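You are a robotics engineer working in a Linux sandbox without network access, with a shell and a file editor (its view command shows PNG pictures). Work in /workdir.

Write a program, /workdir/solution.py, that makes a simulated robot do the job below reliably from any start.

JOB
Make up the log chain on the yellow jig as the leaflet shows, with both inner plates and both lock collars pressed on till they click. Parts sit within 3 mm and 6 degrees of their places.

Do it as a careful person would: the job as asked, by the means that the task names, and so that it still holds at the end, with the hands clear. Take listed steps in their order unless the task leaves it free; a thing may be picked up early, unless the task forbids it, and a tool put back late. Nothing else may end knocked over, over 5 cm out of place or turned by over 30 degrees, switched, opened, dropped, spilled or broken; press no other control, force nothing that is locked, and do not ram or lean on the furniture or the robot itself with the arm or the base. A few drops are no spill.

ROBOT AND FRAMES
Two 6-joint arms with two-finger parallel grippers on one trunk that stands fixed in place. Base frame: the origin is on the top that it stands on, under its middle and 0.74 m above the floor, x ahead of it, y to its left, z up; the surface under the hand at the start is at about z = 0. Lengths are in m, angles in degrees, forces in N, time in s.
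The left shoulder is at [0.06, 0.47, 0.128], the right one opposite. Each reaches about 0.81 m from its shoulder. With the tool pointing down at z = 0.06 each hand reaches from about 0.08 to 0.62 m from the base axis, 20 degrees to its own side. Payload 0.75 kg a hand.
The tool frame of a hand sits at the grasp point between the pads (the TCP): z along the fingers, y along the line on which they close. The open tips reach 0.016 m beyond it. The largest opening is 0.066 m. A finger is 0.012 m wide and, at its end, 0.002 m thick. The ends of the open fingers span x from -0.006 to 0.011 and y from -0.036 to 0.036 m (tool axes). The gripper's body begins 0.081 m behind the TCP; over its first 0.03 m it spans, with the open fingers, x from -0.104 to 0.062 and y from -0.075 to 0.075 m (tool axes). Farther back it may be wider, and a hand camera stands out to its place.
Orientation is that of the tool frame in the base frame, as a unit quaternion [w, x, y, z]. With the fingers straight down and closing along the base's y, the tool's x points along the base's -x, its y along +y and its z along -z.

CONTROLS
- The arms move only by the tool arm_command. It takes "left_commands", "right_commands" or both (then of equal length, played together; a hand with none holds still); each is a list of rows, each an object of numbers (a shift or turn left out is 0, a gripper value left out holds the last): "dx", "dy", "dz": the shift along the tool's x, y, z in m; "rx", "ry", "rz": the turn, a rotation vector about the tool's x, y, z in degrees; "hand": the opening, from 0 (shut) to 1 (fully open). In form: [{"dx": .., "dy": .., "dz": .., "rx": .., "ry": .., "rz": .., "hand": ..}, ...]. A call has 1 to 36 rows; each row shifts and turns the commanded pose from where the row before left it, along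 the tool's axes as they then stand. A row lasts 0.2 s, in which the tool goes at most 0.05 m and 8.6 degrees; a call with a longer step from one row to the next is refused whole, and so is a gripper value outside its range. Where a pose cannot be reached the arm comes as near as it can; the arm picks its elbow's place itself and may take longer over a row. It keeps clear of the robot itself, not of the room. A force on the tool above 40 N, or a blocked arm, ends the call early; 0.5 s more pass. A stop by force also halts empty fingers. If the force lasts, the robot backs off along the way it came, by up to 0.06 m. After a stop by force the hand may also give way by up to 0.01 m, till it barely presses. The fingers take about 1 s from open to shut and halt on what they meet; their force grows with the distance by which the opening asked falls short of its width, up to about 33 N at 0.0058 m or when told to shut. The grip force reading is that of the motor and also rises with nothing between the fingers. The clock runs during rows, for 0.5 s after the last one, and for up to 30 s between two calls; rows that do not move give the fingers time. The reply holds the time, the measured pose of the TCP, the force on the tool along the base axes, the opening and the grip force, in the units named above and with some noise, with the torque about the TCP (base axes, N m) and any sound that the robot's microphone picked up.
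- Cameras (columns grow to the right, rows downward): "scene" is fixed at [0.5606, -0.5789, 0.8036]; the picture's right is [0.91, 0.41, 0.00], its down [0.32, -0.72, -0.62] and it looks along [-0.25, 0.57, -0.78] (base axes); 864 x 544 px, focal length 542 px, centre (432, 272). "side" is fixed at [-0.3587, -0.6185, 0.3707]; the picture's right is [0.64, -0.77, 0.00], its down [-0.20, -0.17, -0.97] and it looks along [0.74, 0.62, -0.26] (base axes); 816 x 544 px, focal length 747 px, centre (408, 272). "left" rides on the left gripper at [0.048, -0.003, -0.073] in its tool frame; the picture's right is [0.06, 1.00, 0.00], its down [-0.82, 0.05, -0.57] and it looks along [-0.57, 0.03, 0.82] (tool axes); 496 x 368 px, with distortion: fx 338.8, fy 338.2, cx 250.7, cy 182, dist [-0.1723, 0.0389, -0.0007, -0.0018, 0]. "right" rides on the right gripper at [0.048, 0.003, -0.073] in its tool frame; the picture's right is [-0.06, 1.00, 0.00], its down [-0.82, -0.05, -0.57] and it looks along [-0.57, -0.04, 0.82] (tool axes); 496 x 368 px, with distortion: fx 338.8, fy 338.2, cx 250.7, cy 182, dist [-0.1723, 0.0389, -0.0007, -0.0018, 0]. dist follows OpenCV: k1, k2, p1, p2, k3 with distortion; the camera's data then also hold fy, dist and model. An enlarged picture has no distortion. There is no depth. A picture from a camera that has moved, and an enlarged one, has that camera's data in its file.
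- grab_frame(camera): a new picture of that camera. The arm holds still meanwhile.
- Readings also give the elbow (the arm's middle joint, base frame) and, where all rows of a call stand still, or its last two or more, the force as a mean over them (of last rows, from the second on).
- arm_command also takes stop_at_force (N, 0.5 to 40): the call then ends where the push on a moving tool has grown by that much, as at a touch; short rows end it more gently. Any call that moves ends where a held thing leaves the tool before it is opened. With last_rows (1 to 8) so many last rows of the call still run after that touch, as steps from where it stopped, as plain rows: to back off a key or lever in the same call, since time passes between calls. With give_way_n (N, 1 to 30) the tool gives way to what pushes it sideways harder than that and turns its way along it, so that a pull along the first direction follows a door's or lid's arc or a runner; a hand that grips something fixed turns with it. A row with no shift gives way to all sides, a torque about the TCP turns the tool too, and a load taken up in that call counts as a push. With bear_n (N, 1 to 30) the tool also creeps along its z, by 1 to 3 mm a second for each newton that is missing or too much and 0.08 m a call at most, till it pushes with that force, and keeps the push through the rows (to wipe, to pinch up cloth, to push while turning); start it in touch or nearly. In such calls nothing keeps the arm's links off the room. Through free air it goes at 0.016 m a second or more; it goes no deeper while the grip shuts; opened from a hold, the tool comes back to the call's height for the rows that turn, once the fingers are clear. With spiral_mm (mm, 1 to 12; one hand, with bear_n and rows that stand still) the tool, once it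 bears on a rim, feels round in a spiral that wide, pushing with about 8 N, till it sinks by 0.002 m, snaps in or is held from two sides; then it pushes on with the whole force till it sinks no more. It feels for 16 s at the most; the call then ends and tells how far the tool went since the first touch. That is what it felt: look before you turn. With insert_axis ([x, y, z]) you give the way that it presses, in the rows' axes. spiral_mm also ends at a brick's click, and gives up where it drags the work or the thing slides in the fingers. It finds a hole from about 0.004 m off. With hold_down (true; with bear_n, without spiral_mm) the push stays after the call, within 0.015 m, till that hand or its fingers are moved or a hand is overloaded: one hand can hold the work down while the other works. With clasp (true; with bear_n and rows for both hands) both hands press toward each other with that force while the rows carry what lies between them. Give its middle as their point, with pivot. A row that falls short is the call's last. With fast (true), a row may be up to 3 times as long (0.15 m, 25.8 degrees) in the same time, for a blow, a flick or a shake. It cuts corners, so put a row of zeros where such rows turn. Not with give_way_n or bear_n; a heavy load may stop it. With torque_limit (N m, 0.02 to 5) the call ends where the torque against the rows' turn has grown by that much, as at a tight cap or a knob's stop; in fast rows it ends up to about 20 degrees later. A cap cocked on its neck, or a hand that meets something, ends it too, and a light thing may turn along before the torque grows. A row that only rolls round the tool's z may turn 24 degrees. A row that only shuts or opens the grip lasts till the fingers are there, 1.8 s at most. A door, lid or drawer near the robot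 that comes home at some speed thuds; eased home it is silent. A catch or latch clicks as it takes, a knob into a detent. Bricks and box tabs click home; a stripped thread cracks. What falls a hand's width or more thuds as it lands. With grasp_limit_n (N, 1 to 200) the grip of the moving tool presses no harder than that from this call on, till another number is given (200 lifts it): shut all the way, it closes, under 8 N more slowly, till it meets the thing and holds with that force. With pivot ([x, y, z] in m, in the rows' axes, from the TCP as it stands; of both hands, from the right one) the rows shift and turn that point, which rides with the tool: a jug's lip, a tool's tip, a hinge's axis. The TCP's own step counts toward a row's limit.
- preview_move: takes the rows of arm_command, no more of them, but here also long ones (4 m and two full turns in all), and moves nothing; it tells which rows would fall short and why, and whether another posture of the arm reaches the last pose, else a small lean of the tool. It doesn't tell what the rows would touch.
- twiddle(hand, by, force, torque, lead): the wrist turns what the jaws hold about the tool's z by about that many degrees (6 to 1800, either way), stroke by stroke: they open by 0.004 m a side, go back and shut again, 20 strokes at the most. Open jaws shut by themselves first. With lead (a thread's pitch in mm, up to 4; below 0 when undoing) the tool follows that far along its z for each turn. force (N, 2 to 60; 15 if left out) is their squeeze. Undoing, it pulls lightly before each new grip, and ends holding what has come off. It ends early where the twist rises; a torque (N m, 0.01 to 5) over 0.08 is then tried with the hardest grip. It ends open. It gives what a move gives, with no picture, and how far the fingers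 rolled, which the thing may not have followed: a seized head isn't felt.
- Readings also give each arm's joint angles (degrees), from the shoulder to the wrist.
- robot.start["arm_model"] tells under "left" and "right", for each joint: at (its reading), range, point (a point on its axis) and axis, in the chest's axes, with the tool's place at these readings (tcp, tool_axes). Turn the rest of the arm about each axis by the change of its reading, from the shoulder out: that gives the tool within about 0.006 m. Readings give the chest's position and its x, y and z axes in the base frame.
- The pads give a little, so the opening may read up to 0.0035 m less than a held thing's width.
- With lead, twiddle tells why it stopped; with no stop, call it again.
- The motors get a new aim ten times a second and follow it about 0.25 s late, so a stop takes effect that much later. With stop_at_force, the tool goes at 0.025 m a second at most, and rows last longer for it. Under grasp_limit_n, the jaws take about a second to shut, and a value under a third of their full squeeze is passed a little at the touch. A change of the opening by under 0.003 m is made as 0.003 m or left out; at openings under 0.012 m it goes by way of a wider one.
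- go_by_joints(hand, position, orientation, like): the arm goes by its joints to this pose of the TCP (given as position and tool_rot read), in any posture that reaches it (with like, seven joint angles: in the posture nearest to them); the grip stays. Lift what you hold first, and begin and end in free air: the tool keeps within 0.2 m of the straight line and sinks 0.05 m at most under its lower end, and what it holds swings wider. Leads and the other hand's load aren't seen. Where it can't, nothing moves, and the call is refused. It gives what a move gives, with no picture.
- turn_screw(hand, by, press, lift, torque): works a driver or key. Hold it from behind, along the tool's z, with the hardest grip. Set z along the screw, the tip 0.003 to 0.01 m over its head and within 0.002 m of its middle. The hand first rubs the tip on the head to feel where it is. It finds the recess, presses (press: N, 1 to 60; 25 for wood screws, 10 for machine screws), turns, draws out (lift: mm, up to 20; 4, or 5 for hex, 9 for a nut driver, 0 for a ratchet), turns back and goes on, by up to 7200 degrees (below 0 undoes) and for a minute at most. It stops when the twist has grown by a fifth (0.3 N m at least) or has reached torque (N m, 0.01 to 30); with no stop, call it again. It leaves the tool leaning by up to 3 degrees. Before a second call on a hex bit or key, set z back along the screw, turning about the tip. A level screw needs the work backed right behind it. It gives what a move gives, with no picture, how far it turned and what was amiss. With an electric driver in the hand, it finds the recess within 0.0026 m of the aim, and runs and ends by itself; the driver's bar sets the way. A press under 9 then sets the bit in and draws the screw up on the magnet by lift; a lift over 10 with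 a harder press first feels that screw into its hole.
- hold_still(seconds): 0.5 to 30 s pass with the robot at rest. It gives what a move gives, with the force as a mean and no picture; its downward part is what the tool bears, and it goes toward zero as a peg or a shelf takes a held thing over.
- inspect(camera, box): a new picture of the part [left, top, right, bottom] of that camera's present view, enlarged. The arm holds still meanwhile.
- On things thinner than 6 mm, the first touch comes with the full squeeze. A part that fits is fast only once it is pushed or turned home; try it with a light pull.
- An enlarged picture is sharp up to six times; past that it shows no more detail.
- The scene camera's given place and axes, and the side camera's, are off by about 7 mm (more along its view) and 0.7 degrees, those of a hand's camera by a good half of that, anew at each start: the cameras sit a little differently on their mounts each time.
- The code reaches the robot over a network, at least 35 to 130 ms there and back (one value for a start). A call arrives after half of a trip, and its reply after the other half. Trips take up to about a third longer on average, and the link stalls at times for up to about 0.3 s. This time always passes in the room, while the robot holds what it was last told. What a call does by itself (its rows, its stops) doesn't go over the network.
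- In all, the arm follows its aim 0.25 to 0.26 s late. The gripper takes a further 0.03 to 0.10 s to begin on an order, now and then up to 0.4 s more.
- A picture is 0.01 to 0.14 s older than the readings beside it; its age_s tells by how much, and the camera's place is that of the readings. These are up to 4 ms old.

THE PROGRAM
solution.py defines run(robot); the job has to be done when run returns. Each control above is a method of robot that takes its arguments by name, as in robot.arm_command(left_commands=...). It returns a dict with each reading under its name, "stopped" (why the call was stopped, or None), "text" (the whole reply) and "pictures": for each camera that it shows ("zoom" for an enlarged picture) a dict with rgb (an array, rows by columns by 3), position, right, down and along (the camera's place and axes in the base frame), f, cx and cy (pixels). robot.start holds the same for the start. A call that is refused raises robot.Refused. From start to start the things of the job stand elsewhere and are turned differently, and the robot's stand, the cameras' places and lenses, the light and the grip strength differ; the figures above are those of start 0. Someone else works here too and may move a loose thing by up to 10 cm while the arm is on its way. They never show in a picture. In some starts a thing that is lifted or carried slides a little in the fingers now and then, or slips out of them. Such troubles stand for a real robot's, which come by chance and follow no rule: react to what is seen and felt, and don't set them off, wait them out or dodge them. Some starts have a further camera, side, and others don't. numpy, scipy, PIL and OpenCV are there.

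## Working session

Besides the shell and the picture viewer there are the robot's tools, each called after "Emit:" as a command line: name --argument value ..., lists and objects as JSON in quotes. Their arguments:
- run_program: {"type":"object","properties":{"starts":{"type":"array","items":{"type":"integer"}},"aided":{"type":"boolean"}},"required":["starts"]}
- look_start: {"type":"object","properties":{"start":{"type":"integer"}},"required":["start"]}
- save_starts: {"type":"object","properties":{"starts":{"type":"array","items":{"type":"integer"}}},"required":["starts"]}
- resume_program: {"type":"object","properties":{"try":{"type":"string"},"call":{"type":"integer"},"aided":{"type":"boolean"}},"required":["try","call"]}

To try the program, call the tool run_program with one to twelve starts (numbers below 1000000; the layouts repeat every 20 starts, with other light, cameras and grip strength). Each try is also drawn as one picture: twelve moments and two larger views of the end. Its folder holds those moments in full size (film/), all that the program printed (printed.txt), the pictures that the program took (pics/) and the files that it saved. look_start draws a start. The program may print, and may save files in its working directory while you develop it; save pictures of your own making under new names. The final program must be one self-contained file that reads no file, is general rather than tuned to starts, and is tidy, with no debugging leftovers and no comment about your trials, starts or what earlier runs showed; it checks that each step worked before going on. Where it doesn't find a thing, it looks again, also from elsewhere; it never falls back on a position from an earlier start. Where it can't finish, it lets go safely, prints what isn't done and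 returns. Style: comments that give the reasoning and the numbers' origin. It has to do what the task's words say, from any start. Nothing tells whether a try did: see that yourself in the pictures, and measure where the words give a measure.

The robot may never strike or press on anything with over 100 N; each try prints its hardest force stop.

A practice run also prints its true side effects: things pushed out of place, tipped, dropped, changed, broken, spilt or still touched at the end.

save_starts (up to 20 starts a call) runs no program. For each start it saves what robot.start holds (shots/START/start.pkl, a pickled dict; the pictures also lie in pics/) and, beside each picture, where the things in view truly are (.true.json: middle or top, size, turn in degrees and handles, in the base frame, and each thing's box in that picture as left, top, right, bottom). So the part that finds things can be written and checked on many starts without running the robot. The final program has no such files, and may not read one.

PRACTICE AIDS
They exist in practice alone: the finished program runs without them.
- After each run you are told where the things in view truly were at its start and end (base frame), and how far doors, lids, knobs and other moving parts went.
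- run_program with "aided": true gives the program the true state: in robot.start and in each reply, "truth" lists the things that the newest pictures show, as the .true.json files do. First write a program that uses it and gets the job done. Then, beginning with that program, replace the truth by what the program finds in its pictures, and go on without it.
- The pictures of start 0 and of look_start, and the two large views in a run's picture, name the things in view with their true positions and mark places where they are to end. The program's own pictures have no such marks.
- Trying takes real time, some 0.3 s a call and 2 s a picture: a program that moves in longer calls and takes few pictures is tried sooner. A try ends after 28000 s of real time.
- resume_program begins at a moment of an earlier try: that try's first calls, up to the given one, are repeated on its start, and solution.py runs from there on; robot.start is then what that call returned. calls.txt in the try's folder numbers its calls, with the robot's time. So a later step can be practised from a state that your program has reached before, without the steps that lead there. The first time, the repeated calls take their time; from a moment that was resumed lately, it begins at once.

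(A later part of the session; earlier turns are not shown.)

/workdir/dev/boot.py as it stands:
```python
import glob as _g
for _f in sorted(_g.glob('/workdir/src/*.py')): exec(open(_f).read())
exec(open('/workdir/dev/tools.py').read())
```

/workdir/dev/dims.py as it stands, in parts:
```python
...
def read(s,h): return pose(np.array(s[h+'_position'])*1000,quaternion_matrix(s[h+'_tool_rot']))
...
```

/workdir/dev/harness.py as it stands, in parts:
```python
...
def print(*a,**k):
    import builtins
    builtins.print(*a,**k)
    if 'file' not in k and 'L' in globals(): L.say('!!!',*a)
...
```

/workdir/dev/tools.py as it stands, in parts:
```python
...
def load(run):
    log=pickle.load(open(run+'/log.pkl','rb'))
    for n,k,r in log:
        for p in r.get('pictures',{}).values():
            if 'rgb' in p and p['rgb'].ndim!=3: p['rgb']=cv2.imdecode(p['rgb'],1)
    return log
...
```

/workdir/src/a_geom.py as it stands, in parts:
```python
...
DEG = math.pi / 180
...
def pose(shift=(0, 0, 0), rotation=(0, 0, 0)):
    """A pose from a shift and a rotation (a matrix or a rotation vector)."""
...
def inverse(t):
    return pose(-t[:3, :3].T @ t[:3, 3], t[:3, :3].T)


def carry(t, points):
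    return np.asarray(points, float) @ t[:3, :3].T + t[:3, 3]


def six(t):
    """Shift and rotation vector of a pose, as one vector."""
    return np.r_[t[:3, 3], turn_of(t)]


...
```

View /workdir/tmp/a.png

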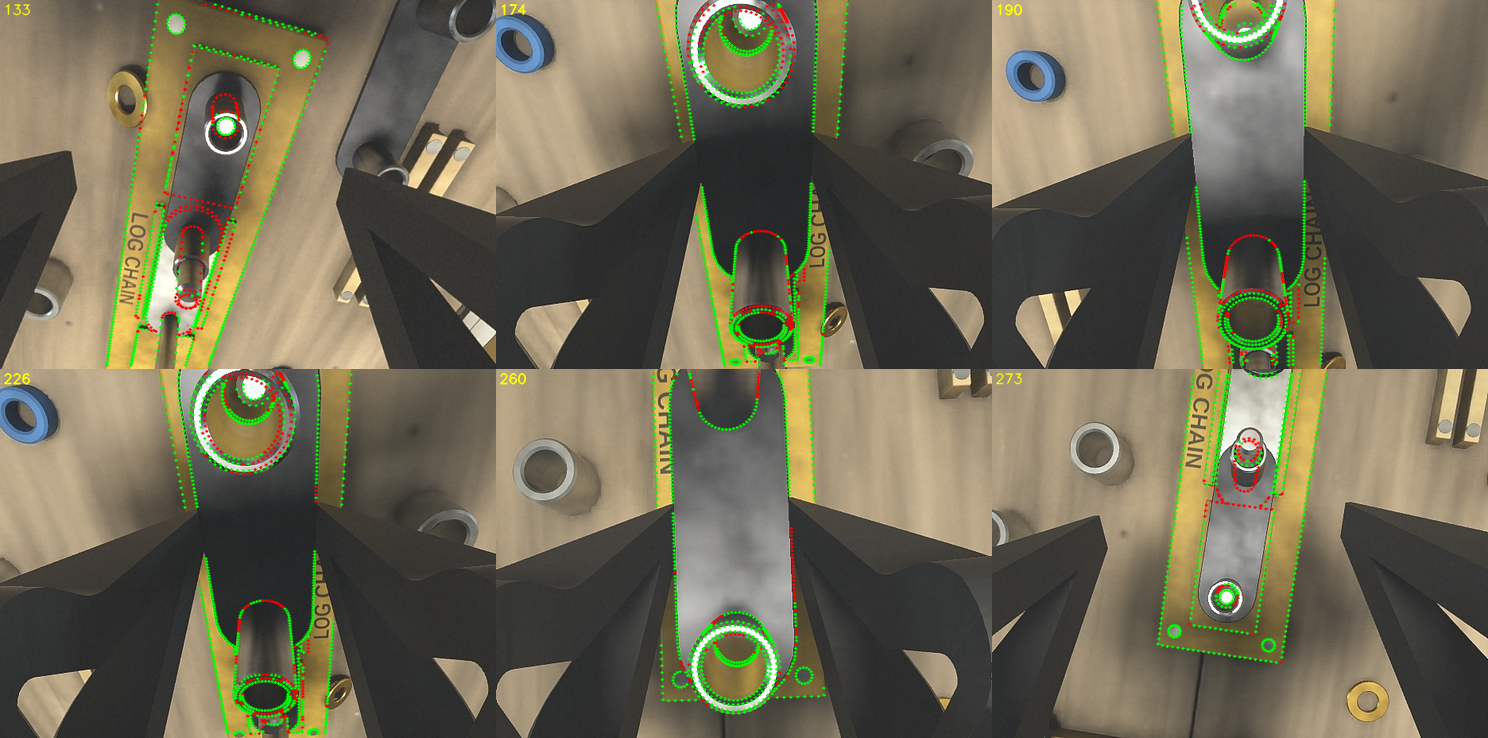

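```bash
cd /workdir; cat > tmp/d6.py <<'E'
exec(open('/workdir/dev/boot.py').read())
import pickle
for s in sys.argv[1:]:
    run='runs/'+s;notes=pickle.load(open(run+'/notes.pkl','rb'));log=pickle.load(open(run+'/log.pkl','rb'))
    jig=[n[4] for n in notes if n[1]=='errors'][-1]
    T=[t for t in log[0][2]['truth'] if t['name']=='sanding arbor'][0];TJ=pose([T['centre'][0]*1000+50,T['centre'][1]*1000+405,0],-Z*90*DEG)
    print(s);last=None
    for n in notes:
        if n[1]=='chain' and n[3] and len(n[3])<4:
            p=six(inverse(jig)@n[3][0][1]);yaw=(p[5]/DEG+90)%180-90
            tr=[t for t in log[n[0]][2].get('truth',[]) if t['name']=='pin link']
            tr=(carry(inverse(TJ),np.array(tr[0]['centre'])*1000)[:2],tr[0]['yaw'],tr[0]['tilt']) if tr else None
            line='%.1f %.1f yaw %.1f'%(p[0],p[1],yaw)
            if line!=last: print('  ',n[0],len(n[3]),line,tr)
            last=line
E
OPENBLAS_NUM_THREADS=1 python3 tmp/d6.py 018_start19 018_start4 018_start10 | head -70; python3 - <<'E'
import pickle
log=pickle.load(open('/workdir/runs/018_start19/log.pkl','rb'))
print([t for t in log[273][2]['truth'] if t['name']=='pin link'])
E
```

```text
018_start19
   119 1 3.2 0.3 yaw -0.2 (array([1., 0.]), -90.0, 2)
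   133 1 3.9 0.4 yaw -0.2 (array([0., 0.]), -90.0, 2)
   174 2 4.0 0.2 yaw -0.1 (array([0., 1.]), -90.0, 2)
   201 2 4.0 0.1 yaw -0.1 (array([0., 1.]), -90.0, 2)
   224 2 4.2 0.0 yaw 0.0 (array([0., 1.]), -90.0, 2)
   226 2 4.4 -0.2 yaw 0.1 (array([0., 1.]), -90.0, 2)
   273 2 4.3 0.5 yaw -0.1 (array([1., 1.]), -90.0, 0)
   300 3 4.3 0.9 yaw -0.1 (array([1., 1.]), -90.0, 0)
018_start4
   125 1 1.1 0.1 yaw -0.3 (array([1., 0.]), 90.0, 0)
   135 1 1.5 -0.0 yaw -0.1 (array([1., 0.]), 90.0, 0)
   148 2 1.4 -0.1 yaw -0.1 (array([1., 0.]), 90.0, 0)
   150 2 1.3 -0.1 yaw -0.1 (array([1., 0.]), 90.0, 0)
   209 2 1.2 -0.3 yaw -0.0 (array([-1.,  0.]), 89.0, 0)
   221 2 -0.4 -1.0 yaw 0.3 (array([-1.,  0.]), 89.0, 0)
   236 3 -0.3 -0.1 yaw -0.8 (array([-1.,  0.]), 89.0, 0)
   239 3 -0.4 -0.4 yaw -0.3 (array([-1.,  0.]), 89.0, 0)
   245 3 -0.5 -0.1 yaw -0.8 (array([-1.,  0.]), 89.0, 0)
018_start10
   113 1 -0.4 0.4 yaw 0.3 (array([0., 0.]), 90.0, 0)
   127 1 0.7 0.3 yaw 0.2 (array([0., 0.]), 90.0, 0)
   141 2 0.7 0.6 yaw 0.1 (array([0., 0.]), 90.0, 0)
   147 2 0.7 0.5 yaw 0.2 (array([-1.,  0.]), 89.0, 0)
   180 2 0.6 0.6 yaw 0.1 (array([1., 0.]), 90.0, 0)
   198 2 0.5 0.8 yaw 0.0 (array([1., 0.]), 90.0, 0)
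   205 2 0.4 0.5 yaw -0.4 (array([1., 0.]), 90.0, 0)
   219 3 0.4 0.6 yaw -0.4 (array([1., 0.]), 90.0, 0)
   221 3 0.5 0.6 yaw -0.5 (array([1., 0.]), 90.0, 0)
   228 3 0.9 0.8 yaw -0.5 (array([1., 1.]), 90.0, 0)
[{'name': 'pin link', 'centre': [0.356, -0.026, 0.041], 'size': [0.098, 0.032, 0.057], 'yaw': -90.0, 'tilt': 0, 'foot_top_z': [0.012, 0.069]}]
```

```bash
cd /workdir; for s in runs/017_start* runs/018_start*; do awk -v s=${s#runs/} '/advance pin link/{p=1} /advance bush/{p=0} p && /verify|wiggle/{print s, l, "|", $0} /lower short/{l=$5" "$7}' $s/trace.txt; done | cut -c1-130; echo; for s in runs/017_start1 runs/018_start*; do awk -v s=${s#runs/} '/=== advance/{k=$5" "$6} / grip /{g=$0; sub(/.*lean/,"",g); sub(/q \[.*/,"",g)} /gap 0 ->/{t=$2;c=$1} /## stopped.*left the tool/{print s,k,"grip@",c,t,"slip@",$1,$2,"row",$7,g}' $s/trace.txt; done
```

```text
017_start0 0.36 1.38 | 103 192s  verify 0.76 [ 0.88 -0.39  0.33] [ 0.05 -0.17  0.38]
017_start1 0.52 0.13 | 115 219s  verify 0.80 [0.16 0.78 0.68] [ 0.13 -0.04 -0.04]
017_start2 0.35 0.80 | 109 215s  verify 0.80 [-0.61 -0.58  0.4 ] [ 0.05 -0.18  0.1 ]
017_start6 4.14 1.18 | 105 211s  wiggle 3 at [ 0.11 -0.83  3.84] F [-0.6 -1.   8.5]
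017_start6 4.14 1.18 | 106 214s  wiggle 4.50 at [-0.38 -0.94  3.24] F [0.4 0.  5.5]
017_start6 0.70 0.31 | 125 244s  verify 0.77 [0.1  0.78 0.44] [-0.09 -0.1  -0.04]
018_start10 0.06 0.90 | 99 189s  verify 0.76 [-0.31  0.27  0.27] [0.04 0.06 0.3 ]
018_start11 0.59 1.06 | 103 194s  verify 0.78 [ 0.84 -0.    0.71] [ 0.09 -0.08  0.11]
018_start14 0.67 0.31 | 104 200s  verify 0.77 [ 0.12 -0.09  0.43] [ 0.08 -0.19 -0.04]
018_start15 0.67 0.91 | 112 213s  verify 0.78 [0.61 0.21 0.77] [ 0.07 -0.11  0.11]
018_start17 0.74 0.82 | 113 215s  verify 0.81 [0.99 0.12 0.59] [-0.31  0.13  0.28]
018_start18 0.54 0.61 | 102 201s  verify 0.78 [ 1.   -0.44  0.4 ] [ 0.12 -0.11  0.17]
018_start19 0.42 0.82 | 106 210s  verify 0.78 [2.05 0.05 2.46] [ 0.06 -2.47 -0.16]
018_start3 1.27 1.34 | 102 196s  verify 0.70 [ 0.68 -1.45  1.82] [-6.16 -0.01 -0.09]
018_start3 -0.44 0.64 | 141 266s  verify 0.81 [-0.88 -0.21  0.45] [-0.18  0.12 -0.35]
018_start4 0.28 0.41 | 111 217s  verify 0.82 [0.77 0.   0.75] [ 0.07 -0.05 -0.25]
018_start5 0.29 0.10 | 103 207s  verify 0.72 [ 0.27 -0.21  0.59] [ 0.05 -0.14 -0.25]
018_start7 0.67 0.99 | 103 203s  verify 0.78 [ 1.08 -0.1   0.57] [ 0.1  -0.1   0.45]
018_start8 0.19 0.94 | 103 198s  verify 0.74 [ 0.19 -1.6   2.39] [-6.1   0.   -0.16]
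018_start8 0.11 0.33 | 128 234s  verify 0.82 [-0.09  0.05  0.54] [-0.18  0.16  0.01]

017_start1 inner plate grip@ 268 460s slip@ 271 462s row 5  0 gap 41.60 tips -0.00 
017_start1 inner plate grip@ 346 591s slip@ 349 593s row 6  0 gap 41.60 tips -0.00 
017_start1 inner plate grip@ 365 622s slip@ 371 628s row 11  0 gap 41.60 tips -0.00 
018_start14 inner plate grip@ 257 453s slip@ 260 455s row 8  0 gap 41.60 tips 0.00 
018_start14 inner plate grip@ 351 640s slip@ 352 640s row 6  0 gap 41.60 tips 0.00 
018_start14 inner plate grip@ 370 677s slip@ 373 679s row 7  0 gap 41.60 tips 0.00 
018_start15 roller 3 grip@ 236 422s slip@ 237 422s row 6  0 gap 38 tips 14.00 
018_start17 bush link grip@ 150 274s slip@ 153 276s row 7  0 gap 41.60 tips 0.00 
018_start17 shim 2 grip@ 469 822s slip@ 478 843s row 8  0 gap 35.00 tips 12.00 
018_start17 spur plate grip@ 553 971s slip@ 556 973s row 11  14 gap 65.60 tips 11.95 
018_start17 spur plate grip@ 626 1118s slip@ 630 1122s row 4  19 gap 36.60 tips 0.89 
018_start17 spur plate grip@ 648 1162s slip@ 656 1175s row 9  0 gap 65.60 tips -0.00 
018_start18 shim 1 grip@ 392 713s slip@ 395 715s row 5  0 gap 35.00 tips -0.00 
018_start3 inner plate grip@ 304 559s slip@ 305 559s row 6  15 gap 41.60 tips 12.45 
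018_start3 inner plate grip@ 390 728s slip@ 391 728s row 6  0 gap 41.60 tips 0.00 
018_start3 inner plate grip@ 409 766s slip@ 416 777s row 5  0 gap 41.60 tips 0.00 
018_start5 inner plate grip@ 309 574s slip@ 320 600s row 2  14 gap 41.60 tips 11.26 
018_start7 shim 1 grip@ 416 798s slip@ 417 798s row 4  0 gap 35.00 tips 0.00 
018_start8 spur plate grip@ 427 746s slip@ 430 748s row 6  0 gap 65.60 tips 9.00 
```

```bash
cd /workdir; for s in 3 5; do echo == $s; awk '/advance inner plate 1/{p=1} p' runs/018_start$s/trace.txt | grep -v -E "settle|placing|advance" | cut -c1-150 | awk '/has to be put/{e=NR} {a[NR]=$0} END{for(i=(e>34?e-34:1);i<=e+8;i++)print a[i]}'; done
```

```text
== 3
400 754s  close [('inner ', 0.76, 238.4, -35.9, 2.0, 0)]
400 754s grip 0.04 left [238. -36.   2.] lean 0 partlean 0 gap 41.60 tips 0.00 q [-74.  54.  54.   6.  73.  26.] cpu 0.01
404 761s  last look [-0.11  0.25  0.48]
408 765s  lower short 0.68 miss 0.81 F [ 0.5 -1.5  8.3]
409 766s  gap 0 -> 31.00 32.8
411 768s  in hand 0.86 [ 4.16 -0.05 16.07] [ -0.25   0.1  -57.3 ] gap 31.00
414 773s  in hand 0.79 [ 4.16 -0.05 16.07] [ -0.25   0.1  -57.3 ] gap 31.00
414 773s  chain 0.62 [0.68 0.78 0.68] drift [-0.03  0.07  0.56] [ 0.19 -0.1   0.03]
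414 773s  sight off [ 1.4  -0.7  27.23  0.9  -0.69 27.03]
416 777s   ## stopped in row 5 (left hand): the held thing left the tool; the commanded pose is now the measured one []
418 780s  gap 38.60 -> 39.00 0.1
420 782s  chain 0.62 [0.91 0.65 0.69] drift [-0.22  0.26  0.18] [ 0.1  -0.08  0.03]
420 782s  verify 0.78 [-1.87 -0.59  0.94] [ 1.68 -1.12 -0.77]
420 782s press with left lean 0
423 786s  chain 0.56 [0.56 0.   0.42] drift [-0.3   0.33  0.84] [0.08 0.03 0.17]
428 799s  lower short 2.07 miss 0.43 F [ 2.2 -0.9 10.5]
435 805s  pressed False at [0.23 0.23 2.22] F [ 4.  -4.  38.6]
436 808s  wiggle 3 at [0.31 0.14 2.14] F [ 0.6 -1.  13.1]
443 813s  pressed False at [0.25 0.4  2.27] F [ 4.4 -4.4 37.7]
444 815s !!! inner plate: it doesn't click
444 815s press with left lean 0
447 820s  chain 0.59 [0.56 0.45 0.47] drift [-0.7   0.11  0.49] [ 0.04 -0.34  0.13]
450 828s  lower short 2.83 miss 0.52 F [-0.4 -0.5 10.1]
456 833s  pressed False at [-0.69  0.3   3.07] F [ 1.4 -2.3 38. ]
457 837s  wiggle 3 at [-0.61  0.12  2.92] F [ 1.2 -2.4 13.2]
463 841s  pressed False at [-0.72  0.33  3.02] F [ 3.3 -3.6 36.4]
464 843s !!! inner plate: it doesn't click
464 843s press with left lean 0
467 848s  chain 0.49 [0.73 0.72 0.35] drift [0.2  0.25 0.5 ] [ 0.11 -0.1   0.13]
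469 854s  lower short 2.71 miss 0.81 F [-2.9  3.9  8.3]
475 858s  pressed False at [-0.99  0.4   2.84] F [-0.2  1.1 37.4]
476 862s  wiggle 3 at [-0.86  0.25  2.75] F [-0.3  0.1 16.5]
482 866s  pressed False at [-0.9   0.32  2.85] F [ 0.1  1.8 36.6]
483 868s !!! inner plate: it doesn't click
483 868s !!! inner plate: it has to be put on anew
483 868s grip 0.04 left [326. 133.  50.] lean 0 partlean 0 gap 41.60 tips 45.30 q [-55.  29.  88.   6.  64.  36.] cpu 0.01
485 870s  close []
485 870s !!! inner plate: it isn't where it was
493 892s found [(array([341., 149.,  36.]), 1, np.float64(0.64))]
493 892s grip 1.68 left [341. 149.  36.] lean 1 partlean 1 gap 41.60 tips 30.80 q [-54.  32.  87.   7.  63.  36.] cpu 0.06
495 897s  close []
495 897s !!! inner plate: it isn't where it was
503 919s found [(array([341., 149.,  36.]), 1, np.float64(0.65))]
== 5
304 566s grip 1.13 right [ 296. -202.   14.] lean 4 partlean 14 gap 41.60 tips 11.26 q [ 46.  20. 108.   5.  47. -49.] cpu 0.03
307 570s  last look [ 0.31  0.32 -0.43]
308 573s  lower short 0.24 miss 1.42 F [0.8 0.4 1.3]
309 574s  gap 0 -> 31.00 32.6
311 576s  in hand 0.85 [ 0.94  0.02 15.14] [  8.86  -1.24 -56.59] gap 31.00
314 585s  in hand 0.85 [ 0.94  0.02 15.14] [  8.86  -1.24 -56.59] gap 31.00
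314 585s  chain 0.74 [0. 0. 0.] drift [-0.33  1.07  0.66] [-0.05  0.07  0.03]
314 585s  sight off [-0.31 -2.7  28.    0.12 -2.69 27.72]
318 596s  in hand 0.73 [ 0.37 -0.03 18.16] [  6.51   0.2  -56.92] gap 31.00
318 596s  chain 0.74 [0. 0. 0.] drift [-0.64  0.66 -0.09] [-0.08 -0.03  0.08]
318 596s  sight off [-0.52  0.3   5.98 -0.21  0.36  3.1 ]
320 600s   ## stopped in row 2 (right hand): the held thing left the tool; the commanded pose is now the measured one []
322 604s  gap 38.60 -> 39.10 0.0
324 605s  chain 0.66 [0. 0. 0.] drift [-0.26  0.19 -0.19] [-0.05 -0.06 -0.02]
324 605s  verify 0.49 [-0.73 -0.88  0.66] [-0.2  -0.59  3.34]
324 605s press with left lean 10
328 617s  chain 0.64 [0.21 0.   0.36] drift [-0.24  0.07  0.01] [ 0.09 -0.07 -0.02]
333 625s  lower short 1.08 miss 1.66 F [ 0.6 -1.  11.3]
341 631s   ## stopped in row 1 (left hand): the force on the tool passed its limit at 40 N (the readings are from after the stop); the commanded pose 
342 633s !!! inner plate: stopped in row 1 (left hand): the force on the tool passed its limit at 40 N (the readings are from after the stop); the com
343 635s press with left lean 10
346 639s  chain 0.71 [0.   0.   0.15] drift [0.23 0.2  0.12] [ 0.08  0.02 -0.05]
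351 647s  lower short 0.77 miss 0.24 F [-1.2  2.   7.6]
358 653s  pressed False at [ 0.04 -0.2   0.18] F [ 3.6 -5.2 35.1]
359 656s  wiggle 3 at [-0.13 -0.29  0.6 ] F [ 2.2 -3.7 12.4]
367 663s  pressed False at [-0.05 -0.12  0.17] F [ 4.8 -6.7 36.1]
368 665s !!! inner plate: it doesn't click
368 665s press with right lean 10
372 676s  chain 0.57 [0.08 0.   0.27] drift [-0.44 -0.45  0.62] [-0.11  0.15 -0.04]
375 683s  lower short 0.85 miss 0.87 F [1.3 3.2 8.3]
382 689s  pressed False at [ 0.17 -0.73  0.25] F [ 2.9  6.7 34.5]
383 692s  wiggle 3 at [ 0.29 -0.91  0.77] F [ 3.9  5.  13.7]
391 699s  pressed False at [ 0.03 -1.04  0.29] F [ 2.9  5.6 37.4]
392 701s !!! inner plate: it doesn't click
392 701s !!! inner plate: it has to be put on anew
392 701s grip 0.68 left [351.   9.  50.] lean 0 partlean 0 gap 41.60 tips 45.30 q [ -57.   53.   48.   -2.   78. -153.] cpu 0.02
395 710s  close [('shim', 0.59, 305.3, 59.4, 7.1, 32), ('lock c', 0.73, 432.7, 14.2, 6.0, 0)]
395 710s !!! inner plate: it isn't where it was
403 737s found [(array([343.,  23.,  34.]), 1, np.float64(0.53))]
403 737s grip 0.76 left [343.  23.  34.] lean 1 partlean 1 gap 41.60 tips 29.09 q [-57.  51.  54.  -3.  73.  36.] cpu 0.02
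405 743s  close [('shim', 0.62, 304.8, 58.4, 7.0, 31)]
405 743s !!! inner plate: it isn't where it was
413 767s found [(array([343.,  23.,  34.]), 1, np.float64(0.53))]
```

```bash
cd /workdir; cat > tmp/d7.py <<'E'
import re,glob,sys,numpy as np
np.set_printoptions(precision=1,suppress=True)
n=0
for run in sorted(glob.glob('runs/017_start*')+glob.glob('runs/018_start*'),key=lambda r:int(r.split('start')[1])):
    last=None;out=[]
    for l in open(run+'/trace.txt'):
        w=l.split()
        if '=== advance' in l: k=' '.join(w[4:-1])
        if 'gap 0 ->' in l: last=None;touched=False;n+=1
        if 'lower short' in l: touched=True
        if ' in hand ' in l:
            v=np.array(re.findall(r'-?\d+\.?\d*',l.split('in hand')[1])[1:6],float)
            if last is not None and not touched and (np.abs(v-last)[:3].max()>1.2 or np.abs(v-last)[3:].max()>2.5): out.append(f'{k}@{w[0]} d={v-last}')
            last=v;touched=False
    if out: print(run[5:],'; '.join(out))
print(n)
E
python3 tmp/d7.py; python3 - <<'E'
import pickle
for run,cs in (('018_start14',(257,258,259,260)),('018_start14',(351,352)),('018_start15',(236,237)),('018_start3',(414,415,416))):
    log=pickle.load(open(f'/workdir/runs/{run}/log.pkl','rb'))
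    for c in cs:
        n,k,r=log[c];s=[x for x in k if x.endswith('commands')]
        side=s[0].split('_')[0] if s else k.get('camera')
        print(run,c,n,len(k[s[0]]) if s else '',r.get('clock'),r.get(side+'_position'),r.get(side+'_gripper_width'),r.get(side+'_grasp_force'),r.get('heard'))
E
```

```text
018_start3 pin link@92 d=[-0.4  0.   0.8  2.6 -0.1]; pin link@135 d=[-0.   0.1  2.4  0.2 -0.1]
018_start5 inner plate@318 d=[-0.6 -0.1  3.  -2.3  1.4]
017_start6 shim@473 d=[-0.1 -0.   0.4 -2.6  0.4]; lock collar@559 d=[ 0.2  0.   1.3 -0.3  0.1]
018_start7 roller@250 d=[-0.   0.1  1.3 -1.1 -0.2]; inner plate@354 d=[ 0.  -0.1  3.2 -1.4 -0.4]
018_start14 roller@172 d=[ 0.1  0.   3.1 -0.1 -0.1]
018_start15 inner plate@402 d=[ 0.  -0.1  1.5  0.3  0.4]; spur plate@501 d=[ 0.2 -1.7  0.3  0.5 -1.1]
018_start17 pin link@94 d=[-3.2  0.1  2.2  2.2 -0.4]; bush link@195 d=[-0.9  0.1  2.7  3.3 -0.6]
018_start19 bush link@190 d=[-0.4  0.   0.2  2.6  0. ]
232
018_start14 257 arm_command 2 453.3 [0.1758, -0.099, 0.016] 0.0316 32.9 None
018_start14 258 arm_command 6 455.1 [0.1747, -0.1003, 0.0387] 0.0312 32.9 None
018_start14 259 inspect  None None None None None
018_start14 260 arm_command 10 458.3 [0.276, 0.0017, 0.1043] 0.0 18.1 None
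018_start14 351 arm_command 2 640.3 [0.213, -0.0619, 0.022] 0.0311 33.3 None
018_start14 352 arm_command 6 641.8 [0.2125, -0.0607, 0.0405] 0.0 16.3 None
018_start15 236 arm_command 2 421.7 [0.284, 0.0654, 0.0239] 0.0262 32.9 None
018_start15 237 arm_command 6 423.6 [0.2837, 0.0662, 0.0521] 0.0 25.8 None
018_start3 414 inspect  None None None None None
018_start3 415 arm_command 15 776.7 [0.3112, 0.1372, 0.0694] 0.031 33.1 None
018_start3 416 arm_command 15 778.0 [0.3152, 0.1413, 0.107] 0.0 25.8 None
```

```bash
cd /workdir; for s in 11 19 8 17; do echo == $s; case $s in 11) a="advance shim 1";; 19) a="advance inner plate 1";; 8) a="advance spur";; 17) a="advance shim 2";; esac; awk -v a="$a" '$0~a{p=1} /advance lock/{p=0} p' runs/018_start$s/trace.txt | grep -E " close|found|!!!|verify| grip |##" | sed -e 's/np.float64//g; s/array//g; s/ q \[.*//; s/; the comm.*//' | cut -c1-140 | head -$([ $s = 17 ] && echo 48 || echo 14); done
```

```text
== 11
404 711s grip 0.97 right [ 440. -474.    5.] lean 7 partlean 16 gap 35.00 tips 3.48
407 716s  close []
407 716s !!! shim: it isn't where it was
409 719s found [(([ 405., -477.,   59.]), 0, 0.62)]
409 719s grip 0.83 right [ 405. -477.   59.] lean 0 partlean 0 gap 35.00 tips 58.14
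411 721s  close [('shim', 0.65, 400.0, -477.7, 70.9, 2)]
411 721s grip 0.83 right [ 400. -478.   71.] lean 2 partlean 2 gap 35.00 tips 69.43
415 728s !!! shim: it isn't between the fingers
417 730s found [(([ 427., -479.,   20.]), 39, 0.52)]
417 730s grip 3.65 right [ 427. -479.   20.] lean 19 partlean 39 gap 35.00 tips 16.84
419 734s  close []
419 734s !!! shim: it isn't where it was
421 736s found [(([ 402., -479.,   57.]), 0, 0.6)]
421 736s grip 0.83 right [ 402. -479.   57.] lean 0 partlean 0 gap 35.00 tips 56.12
== 19
419 735s grip 2.42 right [ 251. -263.    5.] lean 6 partlean 4 gap 41.60 tips 0.48
421 738s  close []
421 738s !!! inner plate: it isn't where it was
425 747s found [(([ 382., -447.,   49.]), 0, 0.56)]
425 747s grip 2.63 right [ 382. -447.   49.] lean 10 partlean 0 gap 41.60 tips 44.15
427 753s  close []
427 753s !!! inner plate: it isn't where it was
448 795s found [(([ 390., -459.,   51.]), 0, 0.55)]
448 795s grip 2.63 right [ 390. -459.   51.] lean 10 partlean 0 gap 41.60 tips 45.72
450 800s  close []
450 800s !!! inner plate: it isn't where it was
473 846s found [(([ 390., -459.,   51.]), 0, 0.5)]
473 846s grip 2.62 right [ 390. -459.   51.] lean 10 partlean 0 gap 41.60 tips 46.18
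475 851s  close []
== 8
418 727s grip 2.16 right [ 435. -216.   14.] lean 10 partlean 0 gap 65.60 tips 9.00
421 736s  close [('spur p', 0.81, 434.2, -216.3, 14.0, 0)]
421 736s grip 2.16 right [ 434. -216.   14.] lean 10 partlean 0 gap 65.60 tips 9.00
430 748s   ## stopped in row 6 (right hand): the held thing left the tool
431 751s !!! spur plate: stopped in row 6 (right hand): the held thing left the tool
506 935s !!! spur plate: no spur plate is to be seen
581 1118s !!! spur plate: no spur plate is to be seen
656 1305s !!! spur plate: no spur plate is to be seen
656 1305s !!! Giving up: no spur plate is to be seen. Not done: spur plate, lock collar.
657 1308s !!! real 2683 cpu 361
== 17
458 802s found [(([324., 162.,  -2.]), 0, 0.88), (([319.,  81.,  12.]), 0, 0.58)]
458 802s grip 1.44 left [319.  81.  12.] lean 10 partlean 0 gap 35.00 tips 10.92
460 807s  close [('shim', 0.67, 319.9, 82.0, 13.3, 0)]
460 807s grip 1.93 left [320.  82.  13.] lean 10 partlean 0 gap 35.00 tips 12.00
478 843s   ## stopped in row 8 (left hand): the held thing left the tool
483 850s  verify 0.35 [ 1.47  0.36 27.85] [ 0.61 -0.48 -0.39]
483 850s !!! shim: it isn't in its place
487 858s found [(([324., 162.,  -2.]), 0, 0.88), (([382.,  81.,  12.]), 0, (0.58))]
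487 858s grip 0.01 left [324. 162.  -2.] lean 0 partlean 0 gap 35.00 tips 0.00
489 864s  close [('shim', 0.71, 324.2, 162.4, 1.3, 0)]
489 864s grip 0.01 left [324. 162.   1.] lean 0 partlean 0 gap 35.00 tips -0.00
512 895s  verify 0.69 [ 0.27 -0.28 -0.08] [ 0.8  -0.3  -0.15]
512 895s grip None cpu 2.42
514 899s  close [('shim', 0.69, 382.9, 82.3, 13.3, 0)]
514 899s !!! shim: no grip is free
514 899s grip 1.40 left [383.  82.  13.] lean 10 partlean 0 gap 35.00 tips 12.00
516 903s  close [('shim', 0.64, 382.7, 81.8, 13.3, 0)]
516 903s grip 1.52 left [383.  82.  13.] lean 10 partlean 0 gap 35.00 tips 12.00
540 940s  verify 0.66 [-0.01 -0.03  0.32] [ 0.74 -2.04 -0.18]
540 940s grip 1.62 right [ 440. -186.   14.] lean 4 partlean 14 gap 65.60 tips 11.87
544 954s  close [('spur p', 0.77, 439.8, -185.9, 14.0, 14)]
544 954s grip 1.63 right [ 440. -186.   14.] lean 4 partlean 14 gap 65.60 tips 11.95
556 973s   ## stopped in row 11 (right hand): the held thing left the tool
560 980s  verify 0.35 [-1.34 -0.57 22.45] [ 1.44 -1.6   0.27]
560 980s !!! spur plate: it isn't in its place
563 988s found [(([291.,  32.,   8.]), 0, 0.57)]
563 988s grip 4.68 left [291.  32.   8.] lean 0 partlean 0 gap 36.60 tips 6.20
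565 993s  close [('spur p', 0.49, 291.4, 32.8, 7.4, 18)]
565 993s grip 4.14 left [291.  33.   7.] lean 18 partlean 18 gap 41.60 tips -0.00
570 1002s !!! spur plate: the fingers landed on something, 3 mm too high
571 1005s grip 6.17 left [292.  33.   7.] lean 18 partlean 18 gap 41.60 tips 0.23
573 1006s  close [('spur p', 0.72, 291.5, 33.0, 7.5, 19)]
573 1006s grip 6.17 left [291.  33.   7.] lean 19 partlean 19 gap 41.60 tips 0.00
578 1015s !!! spur plate: the fingers landed on something, 4 mm too high
579 1018s grip 7.52 right [292.  33.   7.] lean 27 partlean 19 gap 41.60 tips 0.18
582 1025s  close [('spur p', 0.7, 291.6, 32.6, 7.0, 18)]
582 1025s grip 7.51 right [292.  33.   7.] lean 27 partlean 18 gap 41.60 tips 0.03
587 1034s !!! spur plate: the fingers landed on something, 3 mm too high
588 1036s grip 7.97 right [292.  32.   7.] lean 27 partlean 18 gap 41.60 tips 0.17
591 1047s  close [('spur p', 0.77, 291.3, 33.3, 7.6, 20)]
591 1047s grip 7.65 right [291.  33.   8.] lean 27 partlean 20 gap 41.60 tips -0.00
597 1059s !!! spur plate: the fingers landed on something, 4 mm too high
598 1061s grip 8.10 right [291.  34.   7.] lean 19 partlean 19 gap 41.60 tips -0.00
600 1067s  close [('spur p', 0.75, 291.8, 32.4, 7.2, 19)]
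600 1067s grip 9.62 right [292.  32.   7.] lean 27 partlean 19 gap 41.60 tips 0.28
604 1075s !!! spur plate: the fingers landed on something, 4 mm too high
605 1077s grip 8.80 left [292.  32.   7.] lean 21 partlean 18 gap 41.60 tips -0.00
608 1086s  close [('spur p', 0.71, 291.6, 32.9, 7.4, 19)]
```

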